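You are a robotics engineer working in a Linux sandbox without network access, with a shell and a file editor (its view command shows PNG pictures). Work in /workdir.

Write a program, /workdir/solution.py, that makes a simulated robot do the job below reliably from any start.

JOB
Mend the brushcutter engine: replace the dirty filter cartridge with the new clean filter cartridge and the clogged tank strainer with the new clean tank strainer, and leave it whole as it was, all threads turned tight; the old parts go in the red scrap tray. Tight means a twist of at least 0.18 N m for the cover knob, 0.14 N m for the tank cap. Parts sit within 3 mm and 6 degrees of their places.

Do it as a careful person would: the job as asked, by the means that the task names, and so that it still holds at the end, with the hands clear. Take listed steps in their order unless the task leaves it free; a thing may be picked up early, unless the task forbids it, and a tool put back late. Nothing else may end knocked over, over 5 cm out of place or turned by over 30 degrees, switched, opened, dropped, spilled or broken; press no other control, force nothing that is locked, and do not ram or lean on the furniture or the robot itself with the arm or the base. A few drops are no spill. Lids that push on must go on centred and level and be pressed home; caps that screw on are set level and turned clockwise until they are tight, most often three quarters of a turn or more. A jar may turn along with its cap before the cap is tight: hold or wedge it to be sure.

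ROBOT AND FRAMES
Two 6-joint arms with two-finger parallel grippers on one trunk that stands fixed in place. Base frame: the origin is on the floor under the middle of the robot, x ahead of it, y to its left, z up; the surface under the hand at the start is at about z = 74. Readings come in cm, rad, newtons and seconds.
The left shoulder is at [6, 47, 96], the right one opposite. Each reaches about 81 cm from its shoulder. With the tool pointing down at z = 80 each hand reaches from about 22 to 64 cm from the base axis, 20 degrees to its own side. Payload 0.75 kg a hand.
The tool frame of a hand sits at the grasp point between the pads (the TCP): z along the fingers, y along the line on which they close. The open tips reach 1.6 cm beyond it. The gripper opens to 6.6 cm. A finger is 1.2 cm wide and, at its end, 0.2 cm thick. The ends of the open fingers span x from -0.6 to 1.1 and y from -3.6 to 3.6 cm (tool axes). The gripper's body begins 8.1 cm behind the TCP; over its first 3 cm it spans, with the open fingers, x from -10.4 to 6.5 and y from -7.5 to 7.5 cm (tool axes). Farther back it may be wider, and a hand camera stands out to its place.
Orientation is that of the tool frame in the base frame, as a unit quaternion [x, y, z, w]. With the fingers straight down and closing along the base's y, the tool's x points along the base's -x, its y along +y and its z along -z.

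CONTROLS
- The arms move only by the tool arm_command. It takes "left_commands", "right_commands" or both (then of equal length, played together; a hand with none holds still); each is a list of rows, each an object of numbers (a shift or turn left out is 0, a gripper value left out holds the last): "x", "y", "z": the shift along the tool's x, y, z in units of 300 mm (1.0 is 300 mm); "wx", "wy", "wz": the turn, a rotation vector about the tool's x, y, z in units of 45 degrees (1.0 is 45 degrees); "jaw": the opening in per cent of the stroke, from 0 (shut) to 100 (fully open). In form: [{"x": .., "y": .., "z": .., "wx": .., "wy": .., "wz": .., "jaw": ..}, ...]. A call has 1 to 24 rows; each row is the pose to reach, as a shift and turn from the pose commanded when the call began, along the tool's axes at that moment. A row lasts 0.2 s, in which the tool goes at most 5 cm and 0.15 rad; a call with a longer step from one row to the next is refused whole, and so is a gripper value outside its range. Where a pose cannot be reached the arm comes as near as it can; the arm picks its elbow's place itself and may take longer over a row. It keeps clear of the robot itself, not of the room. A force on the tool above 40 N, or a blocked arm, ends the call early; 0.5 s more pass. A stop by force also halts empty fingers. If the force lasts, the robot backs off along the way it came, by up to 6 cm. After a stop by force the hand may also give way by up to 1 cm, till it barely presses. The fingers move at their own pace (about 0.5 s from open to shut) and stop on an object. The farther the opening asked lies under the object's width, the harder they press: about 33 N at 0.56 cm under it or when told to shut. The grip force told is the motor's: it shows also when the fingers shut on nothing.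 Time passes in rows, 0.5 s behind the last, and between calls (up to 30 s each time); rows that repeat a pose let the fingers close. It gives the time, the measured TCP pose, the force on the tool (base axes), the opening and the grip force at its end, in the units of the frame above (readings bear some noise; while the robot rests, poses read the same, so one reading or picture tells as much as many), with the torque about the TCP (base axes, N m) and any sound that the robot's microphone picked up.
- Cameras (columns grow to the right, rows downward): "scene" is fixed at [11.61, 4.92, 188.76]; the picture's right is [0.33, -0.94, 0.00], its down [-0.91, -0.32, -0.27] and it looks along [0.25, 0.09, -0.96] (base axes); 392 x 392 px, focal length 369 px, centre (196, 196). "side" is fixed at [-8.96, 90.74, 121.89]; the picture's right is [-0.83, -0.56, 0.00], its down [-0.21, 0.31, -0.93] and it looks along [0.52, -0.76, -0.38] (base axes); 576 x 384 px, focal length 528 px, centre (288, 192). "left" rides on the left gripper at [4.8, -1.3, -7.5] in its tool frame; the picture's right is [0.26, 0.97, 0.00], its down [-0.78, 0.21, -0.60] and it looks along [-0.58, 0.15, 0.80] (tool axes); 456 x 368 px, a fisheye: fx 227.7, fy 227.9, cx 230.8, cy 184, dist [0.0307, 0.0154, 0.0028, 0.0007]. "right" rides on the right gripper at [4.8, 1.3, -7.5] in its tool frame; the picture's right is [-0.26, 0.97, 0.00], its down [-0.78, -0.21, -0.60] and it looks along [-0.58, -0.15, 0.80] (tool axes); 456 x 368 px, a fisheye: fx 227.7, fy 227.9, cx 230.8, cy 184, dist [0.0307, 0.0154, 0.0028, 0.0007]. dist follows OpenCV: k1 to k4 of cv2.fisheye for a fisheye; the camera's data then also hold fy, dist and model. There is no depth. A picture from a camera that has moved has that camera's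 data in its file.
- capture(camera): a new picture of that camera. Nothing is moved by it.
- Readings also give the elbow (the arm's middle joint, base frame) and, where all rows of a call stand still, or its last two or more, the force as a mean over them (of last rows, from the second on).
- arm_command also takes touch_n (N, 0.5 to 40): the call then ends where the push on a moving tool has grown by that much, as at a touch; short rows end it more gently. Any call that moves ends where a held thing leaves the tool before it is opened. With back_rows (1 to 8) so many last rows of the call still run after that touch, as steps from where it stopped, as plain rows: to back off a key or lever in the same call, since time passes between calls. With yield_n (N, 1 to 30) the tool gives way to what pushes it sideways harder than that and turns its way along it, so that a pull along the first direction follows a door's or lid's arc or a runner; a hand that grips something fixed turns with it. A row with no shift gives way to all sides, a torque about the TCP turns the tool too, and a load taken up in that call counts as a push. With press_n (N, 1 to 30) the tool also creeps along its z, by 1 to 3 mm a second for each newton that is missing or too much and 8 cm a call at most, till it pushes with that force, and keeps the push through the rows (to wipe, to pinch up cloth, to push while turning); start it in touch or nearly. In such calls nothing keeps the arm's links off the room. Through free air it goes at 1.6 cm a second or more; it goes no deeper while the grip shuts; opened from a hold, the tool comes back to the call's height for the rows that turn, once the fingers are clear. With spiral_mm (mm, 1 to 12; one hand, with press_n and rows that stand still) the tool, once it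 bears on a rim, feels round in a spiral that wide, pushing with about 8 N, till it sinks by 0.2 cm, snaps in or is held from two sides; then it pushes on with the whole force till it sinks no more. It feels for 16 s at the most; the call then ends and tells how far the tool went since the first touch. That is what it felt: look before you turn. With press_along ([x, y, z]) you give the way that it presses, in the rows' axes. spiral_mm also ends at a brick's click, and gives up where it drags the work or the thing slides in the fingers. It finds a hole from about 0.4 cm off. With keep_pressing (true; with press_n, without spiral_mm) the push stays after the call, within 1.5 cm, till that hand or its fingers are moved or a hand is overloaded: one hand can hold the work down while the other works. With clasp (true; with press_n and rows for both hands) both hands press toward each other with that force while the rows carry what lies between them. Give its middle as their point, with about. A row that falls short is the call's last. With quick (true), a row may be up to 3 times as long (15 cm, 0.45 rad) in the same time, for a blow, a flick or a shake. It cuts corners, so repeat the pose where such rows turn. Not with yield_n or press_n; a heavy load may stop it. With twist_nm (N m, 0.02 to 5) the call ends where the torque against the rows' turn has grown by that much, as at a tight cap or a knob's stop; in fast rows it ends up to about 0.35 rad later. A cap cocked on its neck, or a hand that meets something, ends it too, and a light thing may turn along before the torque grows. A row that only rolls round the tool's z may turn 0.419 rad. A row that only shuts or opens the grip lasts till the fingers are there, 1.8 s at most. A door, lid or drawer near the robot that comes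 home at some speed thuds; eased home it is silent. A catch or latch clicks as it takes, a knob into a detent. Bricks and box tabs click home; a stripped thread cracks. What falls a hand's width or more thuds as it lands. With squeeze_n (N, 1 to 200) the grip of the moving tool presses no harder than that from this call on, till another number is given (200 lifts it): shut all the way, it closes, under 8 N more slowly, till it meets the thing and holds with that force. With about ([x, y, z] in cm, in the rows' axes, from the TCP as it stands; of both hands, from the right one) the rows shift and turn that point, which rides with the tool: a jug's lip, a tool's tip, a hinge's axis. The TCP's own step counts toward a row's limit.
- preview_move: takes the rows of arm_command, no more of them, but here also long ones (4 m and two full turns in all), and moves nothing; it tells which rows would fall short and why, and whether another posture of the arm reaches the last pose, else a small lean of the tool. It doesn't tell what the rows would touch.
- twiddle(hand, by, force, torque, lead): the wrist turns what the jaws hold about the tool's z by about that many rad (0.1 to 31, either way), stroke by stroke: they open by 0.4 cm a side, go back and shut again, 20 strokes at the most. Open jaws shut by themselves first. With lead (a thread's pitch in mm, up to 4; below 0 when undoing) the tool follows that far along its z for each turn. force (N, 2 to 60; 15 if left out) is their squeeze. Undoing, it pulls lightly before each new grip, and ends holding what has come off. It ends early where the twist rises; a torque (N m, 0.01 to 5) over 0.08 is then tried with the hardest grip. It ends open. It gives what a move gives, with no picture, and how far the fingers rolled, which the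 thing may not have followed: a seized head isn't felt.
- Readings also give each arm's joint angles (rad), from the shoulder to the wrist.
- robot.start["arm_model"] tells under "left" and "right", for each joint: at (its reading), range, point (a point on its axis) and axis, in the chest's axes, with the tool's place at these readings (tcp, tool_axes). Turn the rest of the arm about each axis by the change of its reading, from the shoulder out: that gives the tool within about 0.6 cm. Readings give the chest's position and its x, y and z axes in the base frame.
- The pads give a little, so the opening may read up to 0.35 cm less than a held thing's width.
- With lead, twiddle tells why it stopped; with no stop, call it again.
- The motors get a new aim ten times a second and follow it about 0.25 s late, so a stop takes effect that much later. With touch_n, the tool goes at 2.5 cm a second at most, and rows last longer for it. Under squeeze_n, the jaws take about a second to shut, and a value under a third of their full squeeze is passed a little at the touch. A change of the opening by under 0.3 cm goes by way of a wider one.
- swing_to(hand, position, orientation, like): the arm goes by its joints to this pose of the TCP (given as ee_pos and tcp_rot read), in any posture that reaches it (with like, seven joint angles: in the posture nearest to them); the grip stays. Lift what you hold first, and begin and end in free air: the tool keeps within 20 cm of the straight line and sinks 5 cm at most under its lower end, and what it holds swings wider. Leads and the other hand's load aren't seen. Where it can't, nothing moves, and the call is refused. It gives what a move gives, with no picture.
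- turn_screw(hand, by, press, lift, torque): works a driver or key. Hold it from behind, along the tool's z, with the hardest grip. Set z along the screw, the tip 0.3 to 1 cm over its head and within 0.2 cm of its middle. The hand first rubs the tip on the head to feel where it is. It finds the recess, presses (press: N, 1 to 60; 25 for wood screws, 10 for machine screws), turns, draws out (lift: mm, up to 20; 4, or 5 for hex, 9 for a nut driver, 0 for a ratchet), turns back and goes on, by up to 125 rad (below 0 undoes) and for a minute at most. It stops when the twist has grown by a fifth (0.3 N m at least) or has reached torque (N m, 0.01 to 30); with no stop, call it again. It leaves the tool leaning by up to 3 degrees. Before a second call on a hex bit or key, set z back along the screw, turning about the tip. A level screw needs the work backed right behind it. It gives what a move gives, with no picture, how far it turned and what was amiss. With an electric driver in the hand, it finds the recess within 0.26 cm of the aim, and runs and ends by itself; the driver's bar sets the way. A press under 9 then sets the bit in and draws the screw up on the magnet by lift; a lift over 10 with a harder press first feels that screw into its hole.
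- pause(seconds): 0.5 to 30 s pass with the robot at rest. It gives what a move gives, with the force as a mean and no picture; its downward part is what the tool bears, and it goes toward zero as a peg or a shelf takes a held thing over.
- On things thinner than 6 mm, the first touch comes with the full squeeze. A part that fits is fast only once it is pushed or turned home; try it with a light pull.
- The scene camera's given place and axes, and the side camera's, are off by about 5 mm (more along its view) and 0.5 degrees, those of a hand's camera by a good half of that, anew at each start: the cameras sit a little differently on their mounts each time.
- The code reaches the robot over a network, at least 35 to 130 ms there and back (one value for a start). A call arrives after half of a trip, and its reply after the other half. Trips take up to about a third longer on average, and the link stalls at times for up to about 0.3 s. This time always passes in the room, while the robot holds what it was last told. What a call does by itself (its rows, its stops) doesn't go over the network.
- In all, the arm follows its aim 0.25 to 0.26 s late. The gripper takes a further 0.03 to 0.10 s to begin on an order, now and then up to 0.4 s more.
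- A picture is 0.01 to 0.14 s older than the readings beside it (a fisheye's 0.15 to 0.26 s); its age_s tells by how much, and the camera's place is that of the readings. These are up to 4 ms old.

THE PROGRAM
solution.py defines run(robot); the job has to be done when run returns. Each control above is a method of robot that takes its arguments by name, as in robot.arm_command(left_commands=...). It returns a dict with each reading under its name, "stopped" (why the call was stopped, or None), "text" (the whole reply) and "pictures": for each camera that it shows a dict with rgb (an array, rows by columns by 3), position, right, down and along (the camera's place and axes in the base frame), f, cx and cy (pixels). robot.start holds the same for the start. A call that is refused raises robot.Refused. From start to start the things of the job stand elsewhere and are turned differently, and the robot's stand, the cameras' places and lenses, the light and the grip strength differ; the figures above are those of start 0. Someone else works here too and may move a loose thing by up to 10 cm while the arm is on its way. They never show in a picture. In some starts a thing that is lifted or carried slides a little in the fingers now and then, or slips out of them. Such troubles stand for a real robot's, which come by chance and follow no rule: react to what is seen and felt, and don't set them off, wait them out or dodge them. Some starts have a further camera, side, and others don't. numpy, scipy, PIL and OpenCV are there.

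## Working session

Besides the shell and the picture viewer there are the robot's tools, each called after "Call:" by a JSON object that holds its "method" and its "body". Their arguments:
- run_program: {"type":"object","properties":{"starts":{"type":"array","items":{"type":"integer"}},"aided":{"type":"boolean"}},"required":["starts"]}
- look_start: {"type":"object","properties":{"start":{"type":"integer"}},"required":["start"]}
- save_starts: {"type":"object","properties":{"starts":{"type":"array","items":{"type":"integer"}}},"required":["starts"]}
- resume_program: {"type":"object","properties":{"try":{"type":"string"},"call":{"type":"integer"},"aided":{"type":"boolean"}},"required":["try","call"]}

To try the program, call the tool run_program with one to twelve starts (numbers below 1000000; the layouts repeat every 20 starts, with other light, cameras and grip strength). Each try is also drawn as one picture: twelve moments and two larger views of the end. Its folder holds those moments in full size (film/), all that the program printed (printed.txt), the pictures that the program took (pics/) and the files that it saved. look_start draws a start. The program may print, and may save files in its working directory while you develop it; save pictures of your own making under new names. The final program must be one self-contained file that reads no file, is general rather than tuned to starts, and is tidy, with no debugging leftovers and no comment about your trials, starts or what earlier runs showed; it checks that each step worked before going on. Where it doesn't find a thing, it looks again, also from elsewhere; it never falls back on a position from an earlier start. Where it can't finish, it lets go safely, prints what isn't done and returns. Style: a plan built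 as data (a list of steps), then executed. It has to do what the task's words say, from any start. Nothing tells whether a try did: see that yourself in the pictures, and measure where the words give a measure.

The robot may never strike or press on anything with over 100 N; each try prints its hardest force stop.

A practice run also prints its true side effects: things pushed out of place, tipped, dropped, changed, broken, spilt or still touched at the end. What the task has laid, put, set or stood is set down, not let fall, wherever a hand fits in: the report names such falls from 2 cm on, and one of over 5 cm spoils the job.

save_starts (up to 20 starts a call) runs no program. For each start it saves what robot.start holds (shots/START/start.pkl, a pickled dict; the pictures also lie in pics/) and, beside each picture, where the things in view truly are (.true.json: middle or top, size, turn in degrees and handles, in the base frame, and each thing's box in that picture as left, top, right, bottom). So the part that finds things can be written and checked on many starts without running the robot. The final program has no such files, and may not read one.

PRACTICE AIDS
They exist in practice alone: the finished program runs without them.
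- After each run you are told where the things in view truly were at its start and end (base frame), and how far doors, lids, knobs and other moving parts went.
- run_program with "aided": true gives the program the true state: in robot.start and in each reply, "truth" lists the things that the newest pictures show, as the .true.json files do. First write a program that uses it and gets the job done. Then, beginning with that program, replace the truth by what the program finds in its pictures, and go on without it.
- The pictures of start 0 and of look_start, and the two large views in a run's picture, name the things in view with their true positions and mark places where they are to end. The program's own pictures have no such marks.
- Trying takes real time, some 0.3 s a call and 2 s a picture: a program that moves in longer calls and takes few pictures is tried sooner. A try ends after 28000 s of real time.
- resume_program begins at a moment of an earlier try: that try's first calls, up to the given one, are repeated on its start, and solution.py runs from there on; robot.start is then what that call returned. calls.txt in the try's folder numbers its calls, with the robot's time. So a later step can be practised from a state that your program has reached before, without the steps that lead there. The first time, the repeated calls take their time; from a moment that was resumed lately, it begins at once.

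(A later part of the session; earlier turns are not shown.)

View /workdir/tmp/all_scene.png

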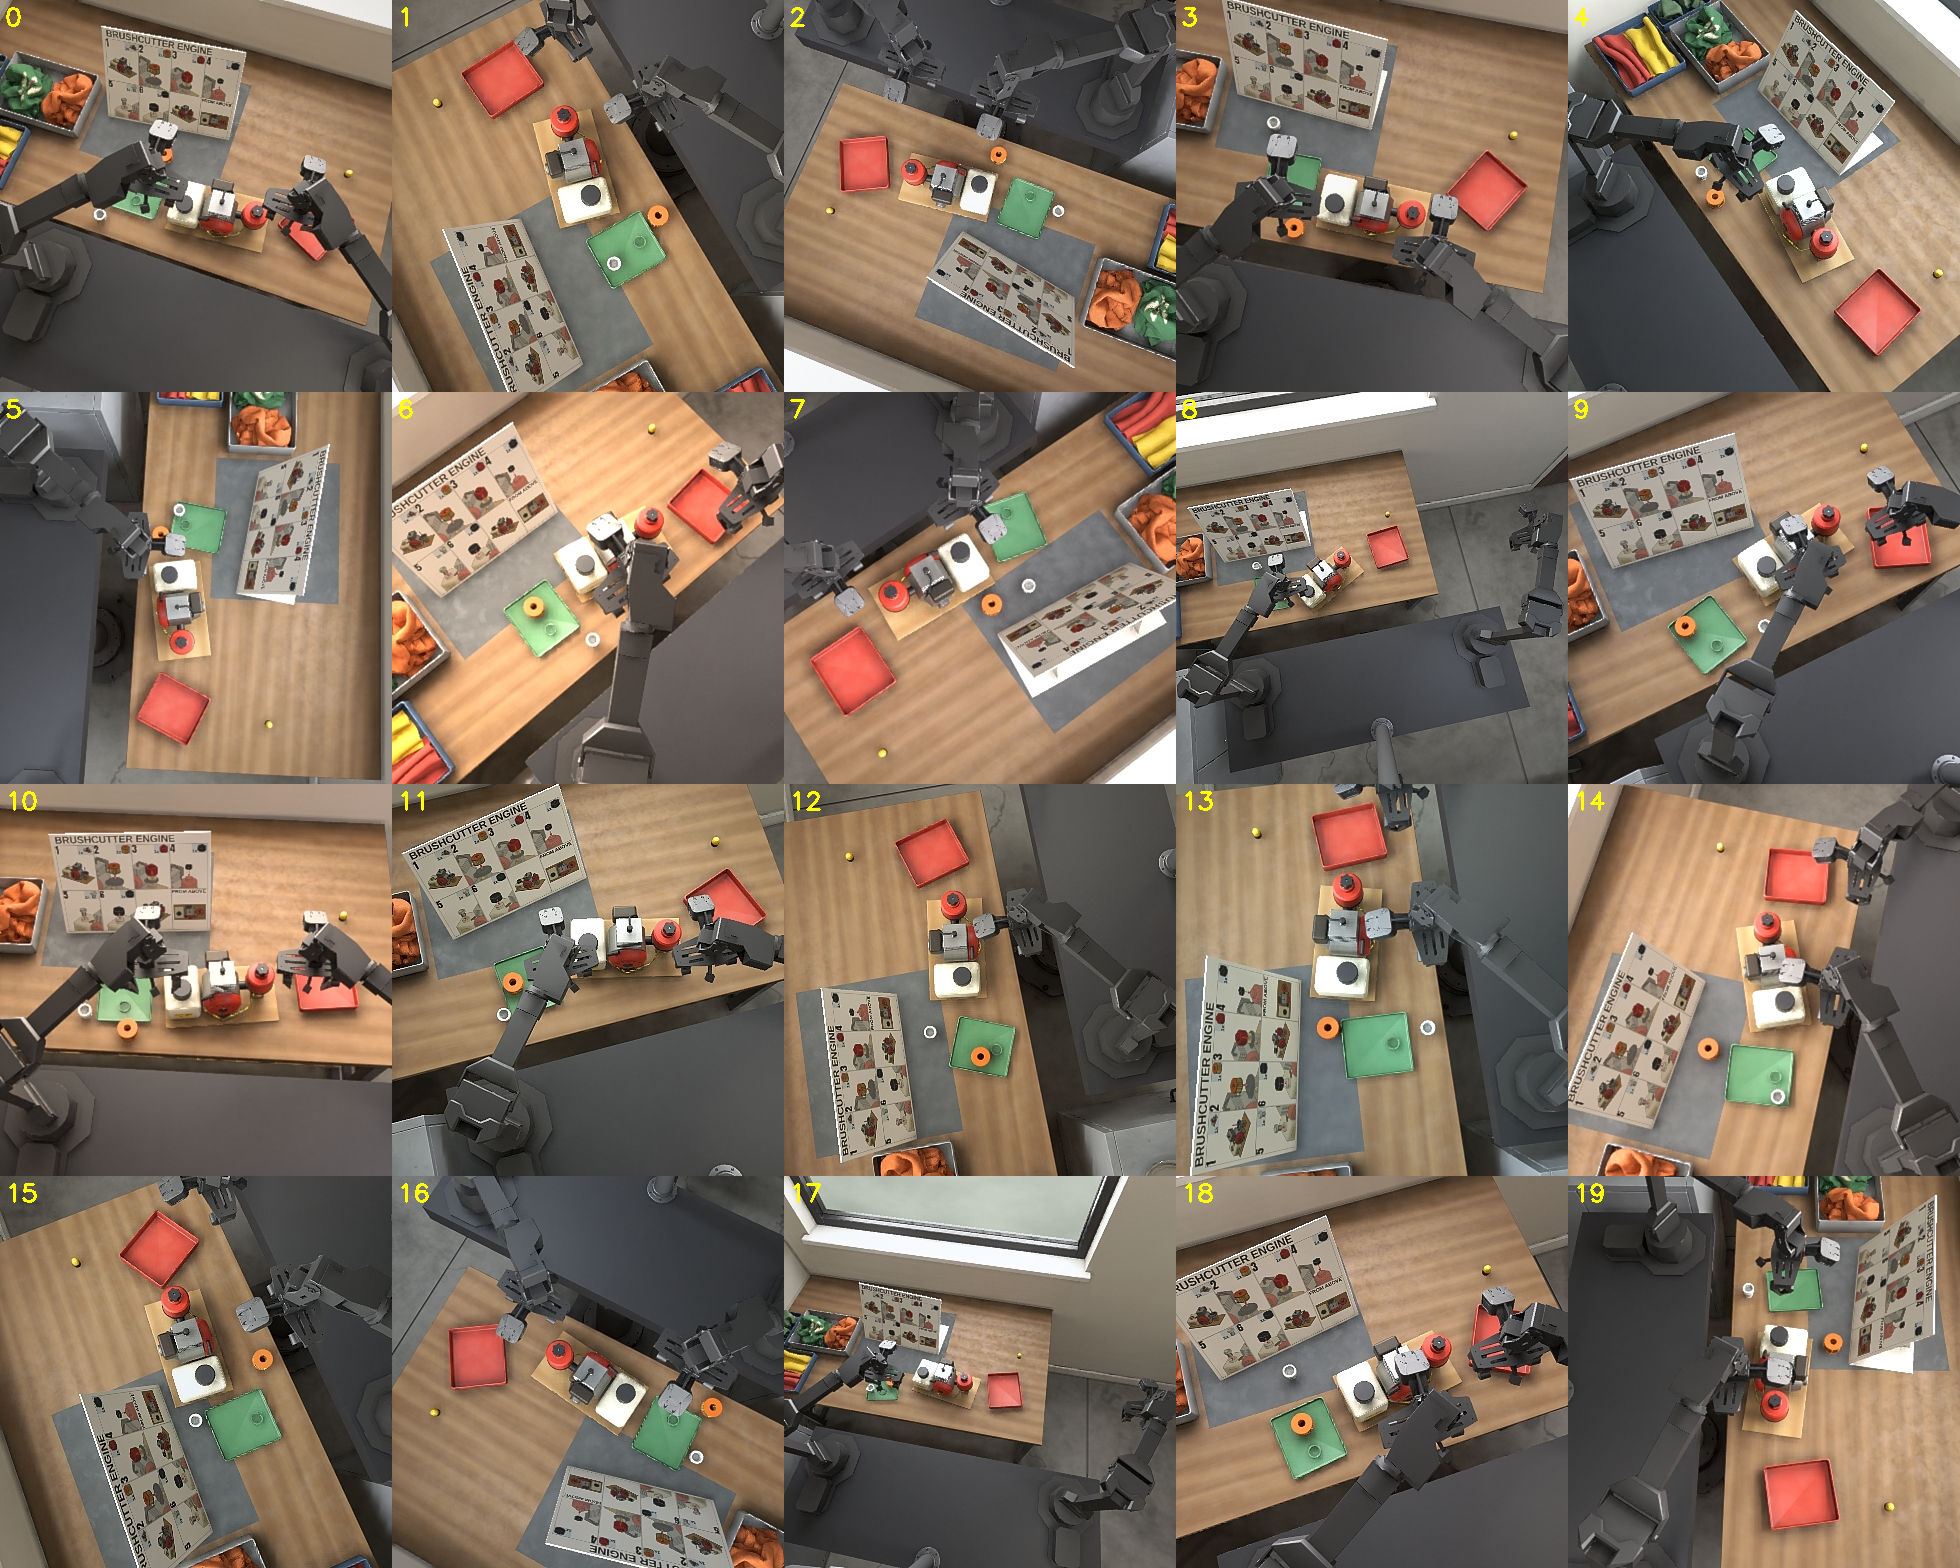

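View /workdir/tmp/all_left.png

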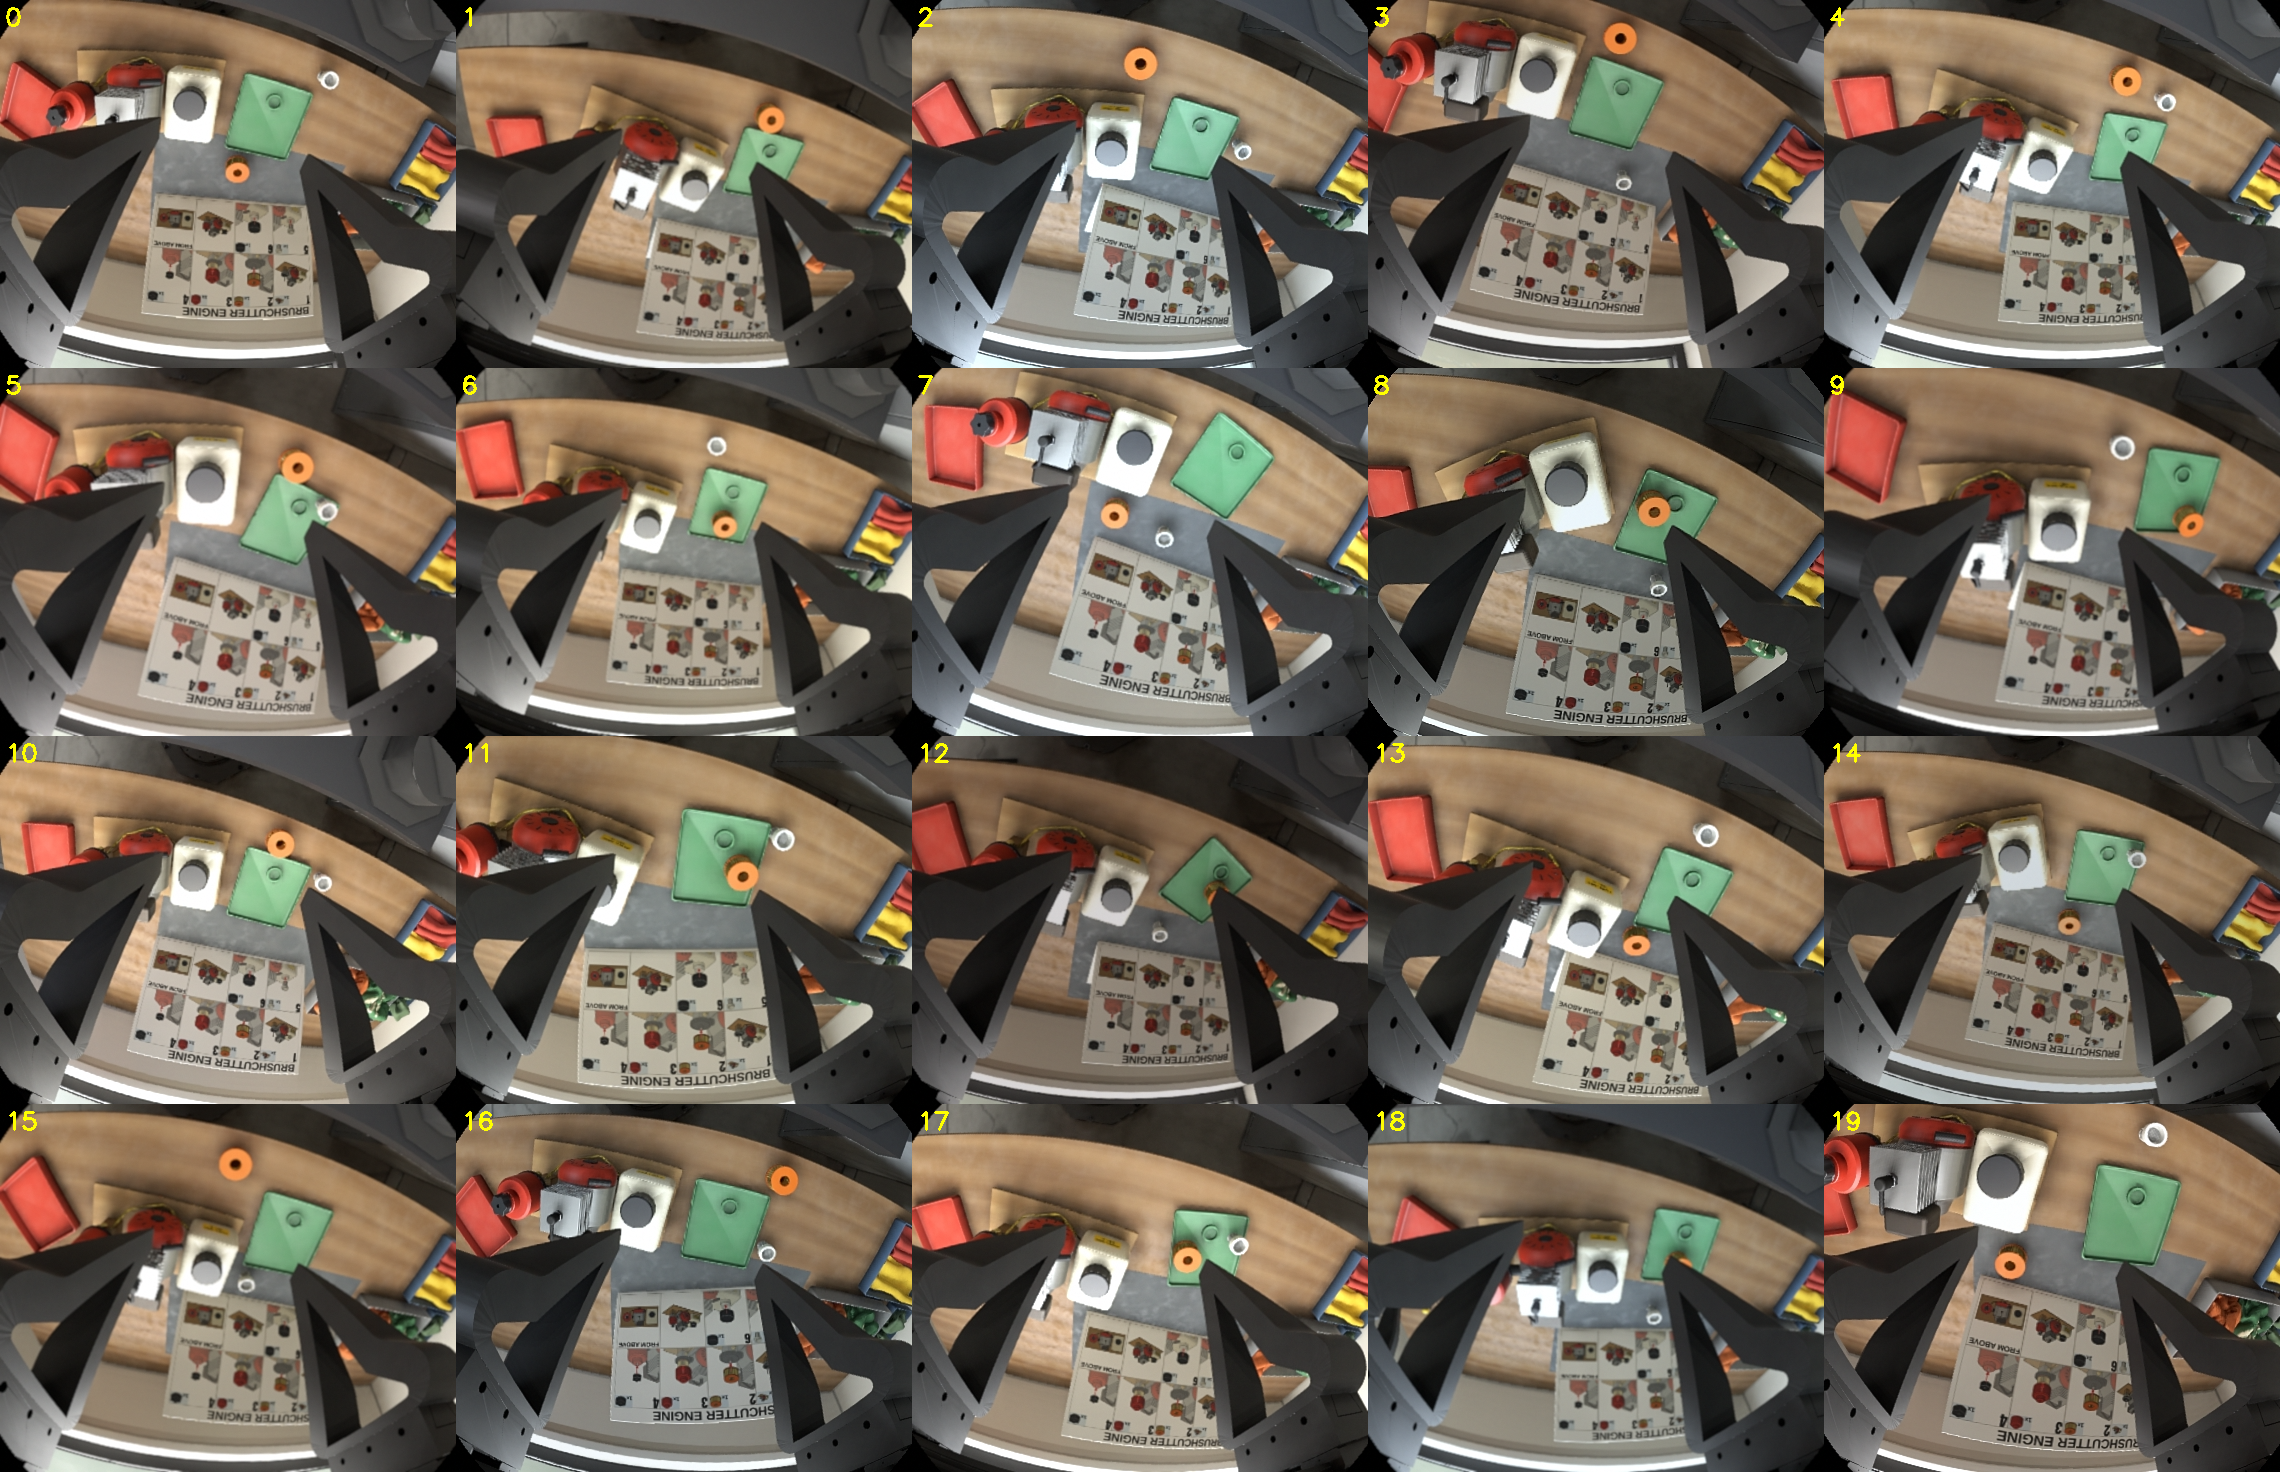

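```bash
cd /workdir; python3 -c "
import cv2,numpy as np
ims=[cv2.imread(f'shots/{s}/pics/000_side.png') for s in range(9)]
cv2.imwrite('tmp/a.png',np.vstack([np.hstack(ims[i:i+3]) for i in range(0,9,3)]))
"
```

```text
(no output)
```

View /workdir/tmp/a.png

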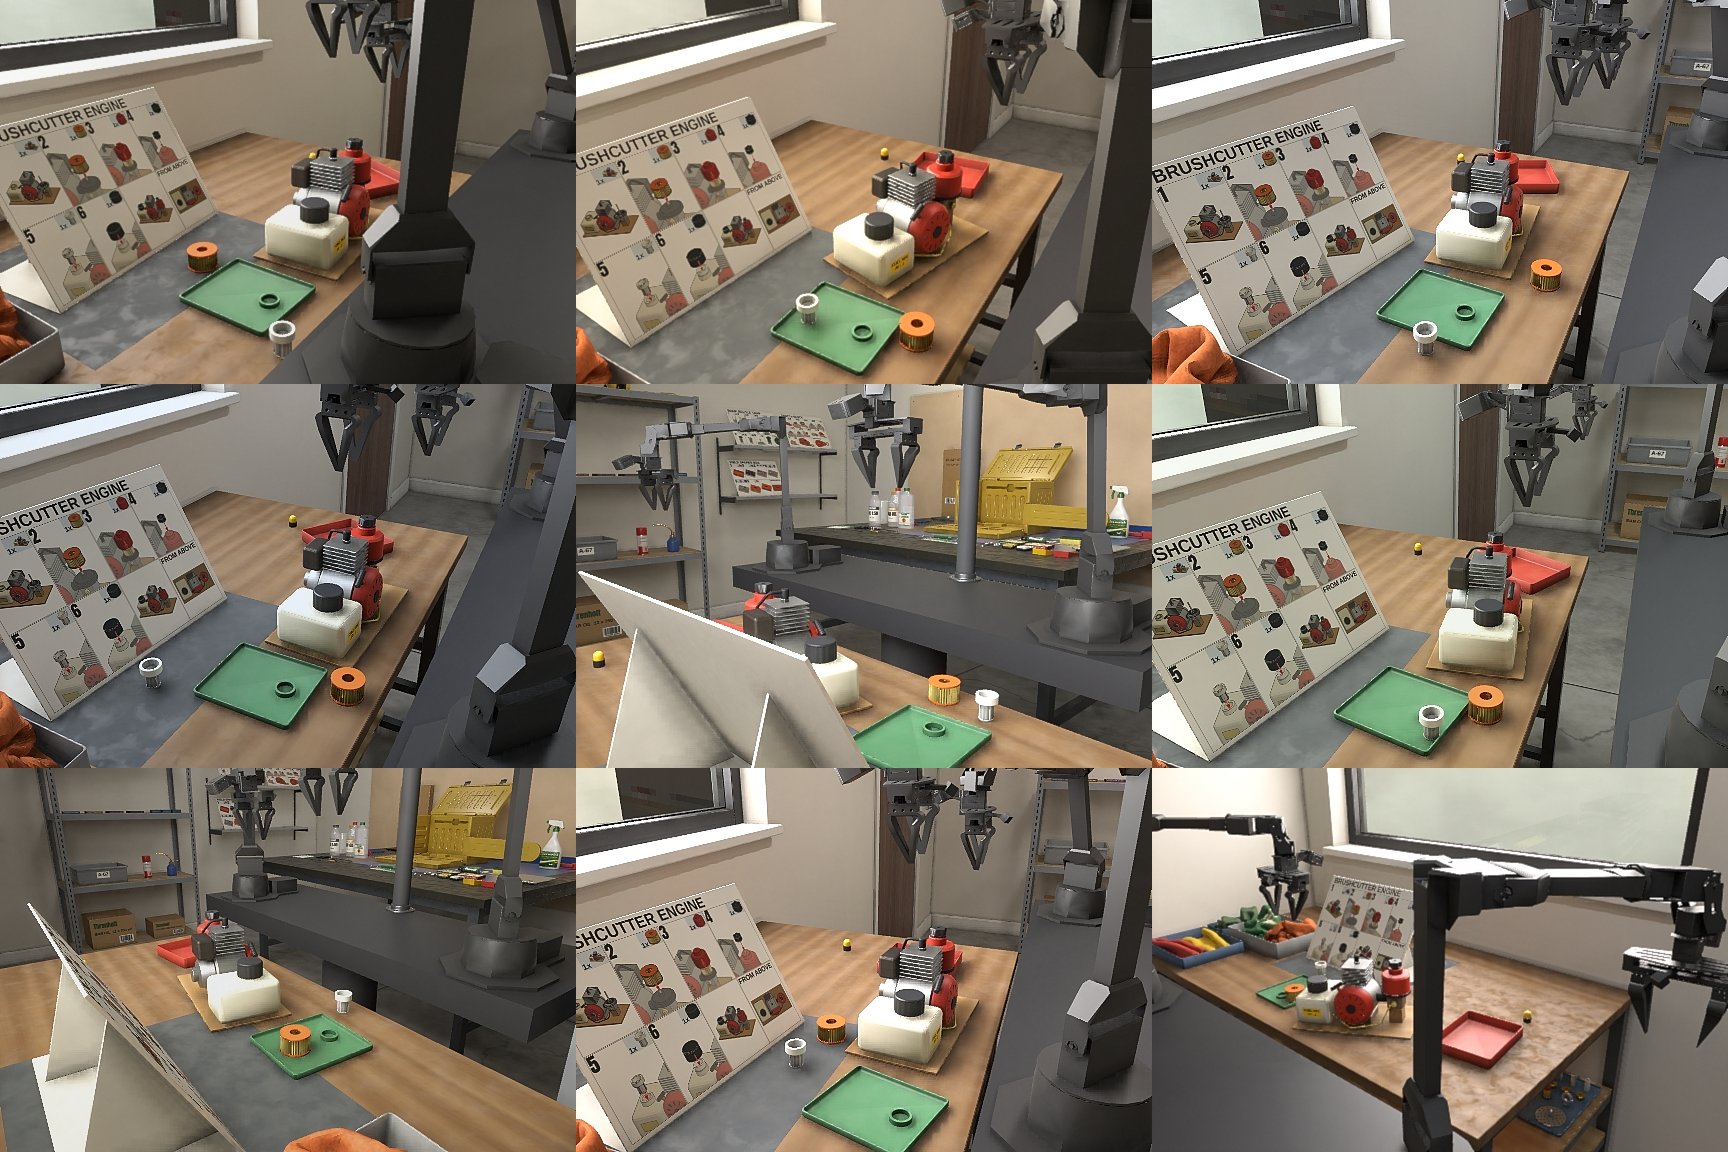

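```bash
cd /workdir; python3 -c "
import cv2,numpy as np
a=cv2.imread('shots/7/pics/000_side.png')[110:370,0:240]
b=cv2.imread('shots/7/pics/000_side.png')[150:384,190:430]
c=cv2.imread('shots/8/pics/000_side.png')[170:280,100:290]
d=cv2.imread('shots/4/pics/000_side.png')[270:380,280:470]
up=lambda i,k:cv2.resize(i,None,fx=k,fy=k,interpolation=cv2.INTER_CUBIC)
A=up(a,4);B=np.vstack([up(c,4),up(d,4)])
B=np.vstack([B,np.zeros((A.shape[0]-B.shape[0],B.shape[1],3),np.uint8)])
cv2.imwrite('tmp/a.png',np.hstack([A,B]))
"
```

```text
(no output)
```

View /workdir/tmp/a.png

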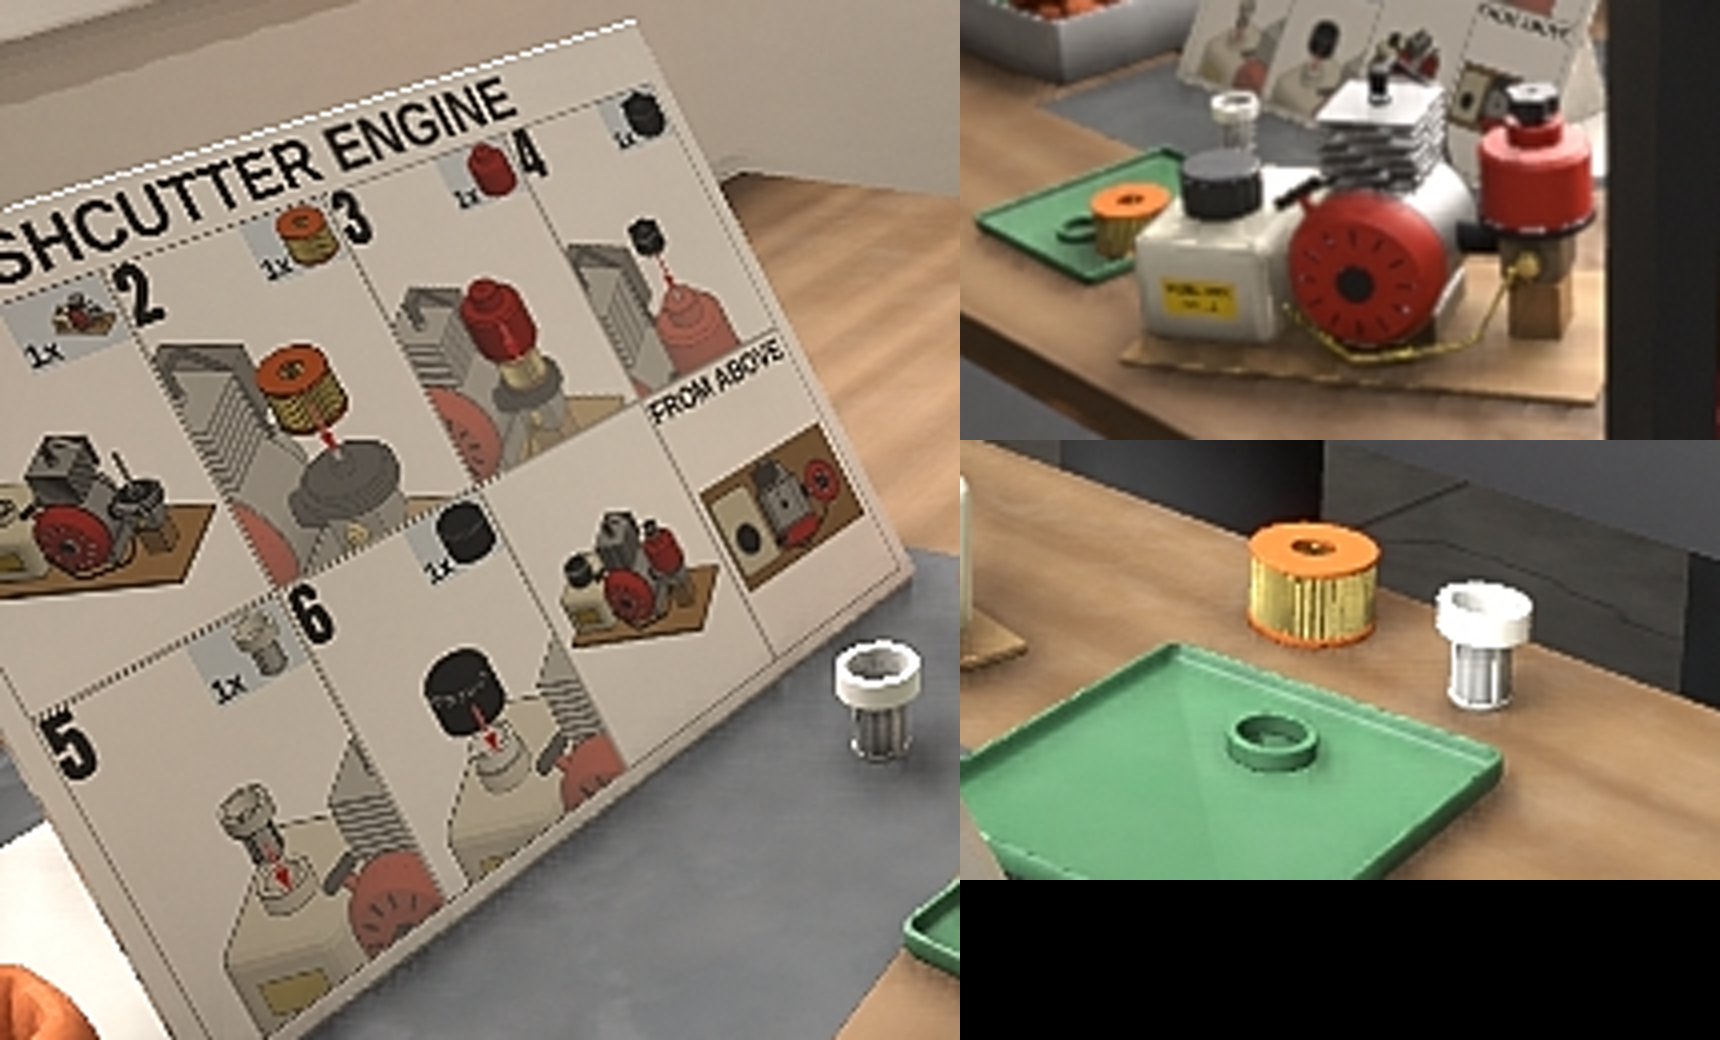

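```bash
cd /workdir; mkdir -p dev; cat > dev/common.py <<'E'
import json,glob,pickle,numpy as np,cv2
from scipy.spatial.transform import Rotation as Rot
from scipy.optimize import least_squares
np.set_printoptions(precision=2,suppress=True,linewidth=160)
def camRP(p):
    R=np.array([p['right'],p['down'],p['along']],float).T
    u,_,v=np.linalg.svd(R); return u@v,np.array(p['position'],float)
def projc(p,Q):
    Q=np.atleast_2d(Q)
    if p.get('model')=='fisheye':
        r=np.hypot(Q[:,0],Q[:,1])+1e-12; th=np.arctan2(r,Q[:,2]); k=p['dist']
        td=th*(1+k[0]*th**2+k[1]*th**4+k[2]*th**6+k[3]*th**8)
        return np.c_[p['f']*td*Q[:,0]/r+p['cx'],p['fy']*td*Q[:,1]/r+p['cy']]
    return np.c_[p['f']*Q[:,0]/Q[:,2]+p['cx'],p['f']*Q[:,1]/Q[:,2]+p['cy']]
def proj(p,X,R=None,P=None):
    if R is None: R,P=camRP(p)
    return projc(p,(np.atleast_2d(X)-P)@R)
def corners(t):
    s=np.array(t['size'])/2; c=np.array([[a,b,d] for a in(-1,1) for b in(-1,1) for d in(-1,1)])*s
    return Rot.from_euler('z',t['yaw'],degrees=True).apply(c)+t['centre']
def truecam(p,things,prior=1.0):
    R0,P0=camRP(p); T=[t for t in things if 'box' in t and t['tilt']==0]
    def f(x):
        R=Rot.from_rotvec(x[:3]).as_matrix()@R0; P=P0+x[3:]; o=[]
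        for t in T:
            uv=proj(p,corners(t),R,P); w=1/(1+max(t['size'])/15)
            o+=list((np.r_[uv.min(0),uv.max(0)]-t['box'])*w)
        return np.r_[o,x[3:]*0.3/prior]
    r=least_squares(f,np.zeros(6),loss='soft_l1',f_scale=0.7)
    return Rot.from_rotvec(r.x[:3]).as_matrix()@R0,P0+r.x[3:],r.x,np.sqrt(np.mean(r.fun**2)),len(T)
E
cat > tmp/t.py <<'E'
import sys; sys.path.insert(0,'dev')
from common import *
for cam in ['left','right','scene']:
  for s in range(20 if cam!='scene' else 4):
    st=pickle.load(open(f'shots/{s}/start.pkl','rb')); p=st['pictures'][cam]
    th=json.load(open(f'shots/{s}/pics/000_{cam}.true.json'))['things']
    if len(th)<3: continue
    R,P,x,e,n=truecam(p,th)
    print(cam,s,n,'rot',np.degrees(x[:3]),'pos',x[3:],'rms %.2f'%e, p['f'],p['cx'],p['cy'])
E
python3 tmp/t.py
```

```text
left 0 8 rot [ 0.9  -3.11  1.69] pos [-2.17  0.38 -0.72] rms 3.42 227.7 230.8 184.0
left 1 5 rot [  2.94 -22.5   -0.2 ] pos [-16.57  -3.93  -6.87] rms 8.53 227.7 230.8 184.0
left 2 7 rot [-1.56 -8.56 -0.1 ] pos [-5.34  1.28 -0.06] rms 6.99 227.7 230.8 184.0
left 3 8 rot [ 4.13 -3.23  5.17] pos [ 0.32 -1.94  0.05] rms 3.88 227.7 230.8 184.0
left 4 5 rot [-3.58 -7.36 -1.36] pos [-5.29  3.51  0.59] rms 7.22 227.7 230.8 184.0
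left 5 6 rot [-3.85 -2.02  0.81] pos [-1.34  1.67  1.29] rms 4.94 227.7 230.8 184.0
left 6 6 rot [ 1.32 -4.02 -1.94] pos [-3.94  0.58  0.41] rms 5.32 227.7 230.8 184.0
left 7 8 rot [-4.69  2.62  0.66] pos [0.49 2.06 0.81] rms 4.29 227.7 230.8 184.0
left 8 5 rot [-12.99  -0.79   0.41] pos [-2.89  7.97  4.75] rms 2.04 227.7 230.8 184.0
left 9 6 rot [ -2.51 -12.97  -0.84] pos [-7.59 -0.13 -0.25] rms 5.34 227.7 230.8 184.0
left 10 7 rot [-5.74  0.64  5.54] pos [-2.14  0.87  1.36] rms 4.80 227.7 230.8 184.0
left 11 9 rot [-0.09 -2.13  0.77] pos [-1.12  1.06  0.03] rms 5.76 227.7 230.8 184.0
left 12 6 rot [-0.28  0.25  0.82] pos [0.73 3.95 2.25] rms 5.89 227.7 230.8 184.0
left 13 7 rot [-5.01 -4.78 -0.62] pos [-4.36  0.78  0.23] rms 7.82 227.7 230.8 184.0
left 14 6 rot [-3.29 -3.22  1.78] pos [-2.23  0.89  1.23] rms 3.92 227.7 230.8 184.0
left 15 7 rot [-1.95 -4.88 -1.8 ] pos [-2.45  1.99  0.59] rms 6.11 227.7 230.8 184.0
left 16 8 rot [-1.06 -0.44 -3.12] pos [-0.98 -0.14  0.24] rms 3.39 227.7 230.8 184.0
left 17 6 rot [ -6.71 -10.53  -2.54] pos [-8.32  4.88 -1.58] rms 7.26 227.7 230.8 184.0
left 18 7 rot [-1.01 -1.77 -0.61] pos [-1.62  0.77  0.98] rms 6.11 227.7 230.8 184.0
left 19 9 rot [-0.4   0.04 -3.24] pos [0.02 0.6  0.11] rms 5.26 227.7 230.8 184.0
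right 0 8 rot [-0.04  5.53 -1.6 ] pos [ 0.67 -0.68  3.48] rms 6.63 227.7 230.8 184.0
right 1 6 rot [0.6  8.53 2.07] pos [3.11 1.26 3.52] rms 5.27 227.7 230.8 184.0
right 2 7 rot [ -4.68 -11.64  -3.07] pos [-10.57   3.51  -2.04] rms 3.66 227.7 230.8 184.0
right 3 8 rot [ -2.5  -10.83  -1.36] pos [-4.47  0.56 -2.03] rms 5.99 227.7 230.8 184.0
right 4 1 rot [19.54  8.96 -2.15] pos [-0.04 -0.26 -0.16] rms 5.86 227.7 230.8 184.0
right 5 0 rot [0. 0. 0.] pos [0. 0. 0.] rms 0.00 227.7 230.8 184.0
right 6 6 rot [-0.09 -0.47 -1.81] pos [-2.84  0.06  0.67] rms 4.19 227.7 230.8 184.0
right 7 6 rot [-0.19  2.53  1.52] pos [0.41 0.46 1.46] rms 5.58 227.7 230.8 184.0
right 8 0 rot [0. 0. 0.] pos [0. 0. 0.] rms 0.00 227.7 230.8 184.0
right 9 8 rot [  0.64 -11.33   1.58] pos [-5.71 -1.8  -3.09] rms 5.83 227.7 230.8 184.0
right 10 7 rot [-1.14 -4.38 -3.63] pos [-4.16  1.09 -0.6 ] rms 8.24 227.7 230.8 184.0
right 11 8 rot [-2.48 -4.83 -5.04] pos [-5.7   3.41  1.89] rms 6.88 227.7 230.8 184.0
right 12 1 rot [20.18 10.93  0.76] pos [-0.   -0.01  0.  ] rms 10.48 227.7 230.8 184.0
right 13 7 rot [ -0.93 -16.48  -6.19] pos [-10.72   1.55  -1.32] rms 7.31 227.7 230.8 184.0
right 14 7 rot [  4.86 -12.88  -2.74] pos [-10.21  -0.65  -4.04] rms 4.07 227.7 230.8 184.0
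right 15 5 rot [-1.52 -8.9  -6.46] pos [-4.46  2.64 -2.23] rms 7.30 227.7 230.8 184.0
right 16 7 rot [-5.17  1.99  0.91] pos [3.3  0.22 1.03] rms 6.67 227.7 230.8 184.0
right 17 1 rot [25.1  12.65 -5.63] pos [-0.47 -1.13 -9.4 ] rms 4.73 227.7 230.8 184.0
right 18 7 rot [-0.27 -0.13 -4.24] pos [-1.68  1.56  2.4 ] rms 6.06 227.7 230.8 184.0
right 19 8 rot [-0.37 -2.33 -2.49] pos [-2.07 -0.02  0.49] rms 6.62 227.7 230.8 184.0
scene 0 8 rot [-0.11 -0.02 -0.76] pos [-1.05  1.61  2.48] rms 3.33 368.8 196.0 196.0
scene 1 7 rot [ 0.71 -0.13  0.65] pos [ 0.38 -2.44  4.29] rms 2.28 538.5 196.0 196.0
scene 2 8 rot [ 0.4  -0.97 -0.29] pos [-0.32 -0.65  2.3 ] rms 1.66 337.8 196.0 196.0
scene 3 8 rot [-0.33  1.38 -1.06] pos [2.67 0.96 3.57] rms 1.96 400.6 196.0 196.0
```

```bash
cd /workdir; cat > dev/lib0.py <<'E'
import numpy as np, cv2, pickle, time
from scipy.spatial.transform import Rotation as Rot
np.set_printoptions(precision=2,suppress=True,linewidth=160)
LOG=[]
SH={'left':np.array([6,47,96.]),'right':np.array([6,-47,96.])}
DOWN=np.diag([-1.,1,-1])
def Rz(a): return Rot.from_euler('z',a).as_matrix()
def rv(v): return Rot.from_rotvec(v).as_matrix()
def orient(hand,p,roll=0,lean=0):
    d=np.array(p)-SH[hand]; az=np.arctan2(d[1],d[0])
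    return Rz(az)@rv([0,-np.radians(lean),0])@Rz(np.radians(roll))@DOWN
class Rig:
    def __init__(s,robot):
        s.r=robot; s.st=dict(robot.start); s.truth={}; s.note('start',{},robot.start)
    def note(s,name,kw,o):
        LOG.append((name,kw,o)); s.st.update(o)
        for t in o.get('truth',[]): s.truth[t['name']]=t
    def call(s,name,**kw):
        o=getattr(s.r,name)(**kw); s.note(name,kw,o)
        if o.get('stopped'): print('  STOP',name,o['stopped'])
        return o
    def pose(s,h): return np.array(s.st[h+'_ee_pos'],float),Rot.from_quat(s.st[h+'_tcp_rot']).as_matrix()
    def rows(s,h,poses,jaw=None):
        p0,R0=s.pose(h); out=[]
        for p,R in poses:
            d=R0.T@(p-p0)/30; w=Rot.from_matrix(R0.T@R).as_rotvec()/(np.pi/4)
            r=dict(zip(['x','y','z','wx','wy','wz'],map(float,np.r_[d,w])))
            if jaw is not None: r['jaw']=jaw
            out.append(r)
        return out
    def move(s,h,p,R=None,jaw=None,step=3.5,hold=1,**kw):
        while True:
            p0,R0=s.pose(h); p=np.array(p,float); R=R0 if R is None else R
            w=Rot.from_matrix(R0.T@R).as_rotvec()
            n=int(max(1,np.ceil(np.linalg.norm(p-p0)/step),np.ceil(np.linalg.norm(w)/0.13)))
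            P=[(p0+(p-p0)*k/n,R0@rv(w*k/n)) for k in range(1,n+1)]+[(p,R)]*hold
            o=s.call('arm_command',**{h+'_commands':s.rows(h,P[:22],jaw)},**kw)
            if len(P)<=22 or o['stopped']: return o
    def err(s,h,p,R):
        p0,R0=s.pose(h); return p0-p,np.degrees(Rot.from_matrix(R0@R.T).as_rotvec())
    def go(s,h,p,R,n=2,v=True,**kw):
        for i in range(n):
            o=s.move(h,p,R,**kw)
            if v: print('   go',i,*s.err(h,p,R),s.st[h+'_contact_force'],s.st[h+'_torque'])
        return o
    def jaw(s,h,j,n=1,**kw): return s.call('arm_command',**{h+'_commands':[{'jaw':j}]*n},**kw)
    def pic(s,c): return s.call('capture',camera=c)['pictures'][c]
    def T(s,n): return np.array(s.truth[n]['centre'],float)
def run(robot):
    g=Rig(robot)
    try: main(g)
    finally: pickle.dump(LOG,open('log.pkl','wb'))
E
cat > dev/e1.py <<'E'
def main(g):
    cap=g.T('tank cap'); knob=g.T('cover knob')
    p=np.array([32,-30,104.]); o=g.go('right',p,orient('right',p))
    print(o['text'],list(o))
    p=cap+[0,0,14]; R=orient('left',p); g.go('left',p,R,n=4); g.pic('left'); print(LOG[-1][2]['text'],list(LOG[-1][2]))
    p=cap+[0,0,6]; g.go('left',p,R,n=4); g.pic('left')
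    g.jaw('left',50); g.pic('left'); g.jaw('left',0); g.pic('left'); g.jaw('left',100)
    for roll in (90,-90):
        R=orient('left',p,roll); g.go('left',p,orient('left',p,0),n=1);g.go('left',p,R,n=3); g.pic('left')
    R=orient('left',p); g.go('left',p,R,n=3); g.pic('left')
    print('small steps')
    for ax in 'xyz':
        for sg in (1,-1,-1,1):
            for k in range(4):
                g.call('arm_command',left_commands=[{ax:sg*0.2/30}]); print(ax,sg,R.T@g.err('left',p,R)[0],R.T@g.err('left',p,R)[1],g.st['left_contact_force'])
    p=cap+[0,0,14]; g.go('left',p,R,n=1)
    p=g.T('clean filter cartridge')+[0,0,20]; R=orient('left',p); g.go('left',p,R,n=2); g.pic('left')
    p=g.T('clean filter cartridge')+[0,0,6]; g.go('left',p,R,n=2); g.pic('left')
    p=g.T('clean tank strainer')+[0,0,12]; R=orient('left',p); g.go('left',p,R,n=2)
    p=g.T('clean tank strainer')+[0,0,6]; g.go('left',p,R,n=2); g.pic('left')
    p=knob+[0,0,10]; R=orient('right',p,0,10); g.go('right',p,R,n=2); g.pic('right')
    p=knob+[0,0,5]; R=orient('right',p,0,0); g.go('right',p,R,n=2); g.pic('right')
    R=orient('right',p,0,25); g.go('right',p,R,n=2); g.pic('right')
    g.pic('scene')
E
cat dev/lib0.py dev/e1.py > solution.py
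```

```text
(no output)
```

Call:
{"method": "run_program", "body": {"starts": [0], "aided": true}}

```text
start 0: the program ran to its end; ended at 93 s after 101 calls; force stops 0; side effects: none; picture: runs/002_start0/film.png
truly, at the start (base frame, cm): brushcutter engine middle [37.3, 7.6, 83.1], turned -86.0 degrees; clean filter cartridge middle [50.4, 30.7, 75.7], turned -38.0 degrees; clean tank strainer middle [25.0, 42.4, 76.1], turned 33.0 degrees; filter cover middle [38.1, -2.4, 86.5], turned -86.0 degrees; cover knob middle [38.1, -2.4, 90.5], turned -86.0 degrees; tank cap middle [35.0, 18.0, 84.1], turned -86.0 degrees; engine scrap top [44.4, -21.7, 74.4], turned -117.0 degrees; red scrap tray middle [44.4, -21.7, 75.5], turned -117.0 degrees; service parts tray middle [37.5, 34.0, 74.6], turned -90.0 degrees
truly, at the end (base frame, cm): brushcutter engine middle [37.3, 7.6, 83.1], turned -86.0 degrees; clean filter cartridge middle [50.4, 30.7, 75.7], turned -38.0 degrees; clean tank strainer middle [25.0, 42.4, 76.1], turned 33.0 degrees; filter cover middle [38.1, -2.4, 86.5], turned -86.0 degrees; cover knob middle [38.1, -2.4, 90.5], turned -86.0 degrees; tank cap middle [35.0, 18.0, 84.1], turned -86.0 degrees; engine scrap top [44.4, -21.7, 74.4], turned -117.0 degrees; service parts tray middle [37.5, 34.0, 74.6], turned -90.0 degrees; red scrap tray middle [44.4, -21.7, 75.5], turned -117.0 degrees; fuel primer middle [63.5, -27.8, 75.5], turned -8.0 degrees; orange t-shirt middle [58.1, 67.4, 77.6], its own corners (two of the hem, then the upper outer ends) [[50.3, 72.0, 74.6], [67.2, 72.7, 74.7], [63.3, 68.7, 74.6], [55.5, 66.8, 74.5]], the middle of its top edge [67.0, 63.9, 75.7], 18% lying open
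-0.4]
y 1 [ 0.03 -0.61  0.3 ] [ 0.07  0.47 -0.23] [2.0, -2.0, 0.2]
y 1 [ 0.01 -0.49  0.33] [ 0.13  0.32 -0.33] [2.9, -4.3, -0.3]
y 1 [ 0.05 -0.28  0.31] [ 0.13  0.32 -0.33] [1.1, -2.9, -0.6]
y 1 [ 0.02 -0.08  0.34] [ 0.13  0.32 -0.33] [1.1, -1.9, -1.1]
z 1 [ 0.   -0.03  0.33] [ 0.13  0.32 -0.33] [1.4, -0.8, 0.7]
z 1 [-0.09 -0.01  0.34] [ 0.11 -0.04 -0.33] [1.9, -1.3, 0.3]
z 1 [-0.22 -0.02  0.34] [ 0.08 -0.41 -0.33] [1.6, -2.0, 0.7]
z 1 [-0.24 -0.03  0.44] [ 0.1  -0.66 -0.33] [1.0, -1.6, 1.6]
z -1 [-0.23 -0.03  0.45] [ 0.04 -0.51 -0.33] [1.8, -1.7, 0.6]
z -1 [-0.08 -0.02  0.45] [ 0.06 -0.15 -0.33] [1.6, -1.8, -1.7]
z -1 [ 0.05 -0.01  0.42] [ 0.15  0.06 -0.33] [0.5, -0.2, -1.0]
z -1 [ 0.12 -0.01  0.41] [ 0.13  0.32 -0.33] [0.6, -0.7, -2.0]
z -1 [0.23 0.   0.4 ] [ 0.16  0.68 -0.33] [-0.3, 0.4, -2.2]
z -1 [ 0.3  -0.01  0.35] [ 0.14  0.93 -0.33] [-0.1, 0.2, -2.3]
z -1 [ 0.36 -0.01  0.18] [ 0.08  1.08 -0.33] [0.2, -0.7, -2.7]
z -1 [ 0.33 -0.01  0.02] [ 0.08  1.08 -0.33] [0.5, -0.4, -3.1]
z 1 [ 0.31 -0.01  0.  ] [ 0.08  1.08 -0.33] [1.5, -1.4, -1.6]
z 1 [ 0.2  -0.   -0.02] [ 0.16  0.68 -0.33] [0.4, -0.8, -0.9]
z 1 [ 0.06 -0.01 -0.03] [ 0.13  0.32 -0.33] [0.6, -1.1, -0.3]
z 1 [-0.04  0.   -0.01] [ 0.15  0.06 -0.33] [2.0, -1.9, 0.5]
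   go 0 [-0.14  0.17 -0.89] [0.56 0.76 0.33] [-0.1, 0.1, -2.6] [-0.05, -0.06, -0.01]
   go 0 [ 0.05 -0.18  1.24] [-0.91 -0.54 -0.35] [-5.7, 2.2, -1.5] [0.02, -0.1, 0.01]
   go 1 [ 0.27 -0.19  0.33] [-0.64 -0.35 -0.01] [0.9, -0.2, 1.0] [-0.03, 0.14, 0.0]
   go 0 [ 0.01  0.18 -0.02] [ 0.34 -0.06  0.01] [0.1, -0.7, 1.3] [-0.03, 0.11, 0.04]
   go 1 [-0.05  0.13 -0.1 ] [ 0.32 -0.17 -0.12] [0.1, -0.5, 0.2] [0.07, 0.09, 0.0]
   go 0 [ 0.02 -0.25 -0.27] [-0.46  0.05  0.28] [4.1, -0.5, -0.5] [0.0, -0.12, -0.01]
   go 1 [-0.16  0.02 -0.11] [-0.07  0.35 -0.06] [2.7, -0.7, -1.4] [-0.08, -0.1, 0.05]
   go 0 [0.32 0.07 0.44] [ 0.05 -0.58 -0.17] [1.0, -0.6, 1.9] [-0.02, 0.12, 0.07]
   go 1 [0.04 0.02 0.  ] [ 0.06 -0.47  0.28] [0.3, 0.6, 2.1] [0.02, 0.14, -0.02]
   go 0 [-0.09 -0.29 -0.16] [-0.24 -0.16 -0.33] [-3.5, -6.7, -1.7] [0.1, -0.08, 0.05]
   go 1 [0.08 0.03 0.11] [ 0.05 -0.29  0.09] [-4.2, -6.9, -2.5] [0.1, -0.12, 0.03]
   go 0 [0.1 0.  0.1] [0.05 0.15 0.16] [-5.5, -6.7, -3.3] [0.09, -0.08, -0.01]
   go 1 [0.06 0.04 0.09] [0.   0.   0.16] [-0.1, -0.7, 0.2] [-0.03, 0.13, -0.01]
   go 0 [ 0.03  0.01 -1.3 ] [-1.23  0.52 -0.2 ] [3.8, 4.8, -0.7] [-0.15, 0.02, 0.01]
   go 1 [-0.16  0.18 -0.09] [-0.01  0.18  0.37] [2.4, 4.1, -0.9] [0.08, -0.11, 0.04]
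```

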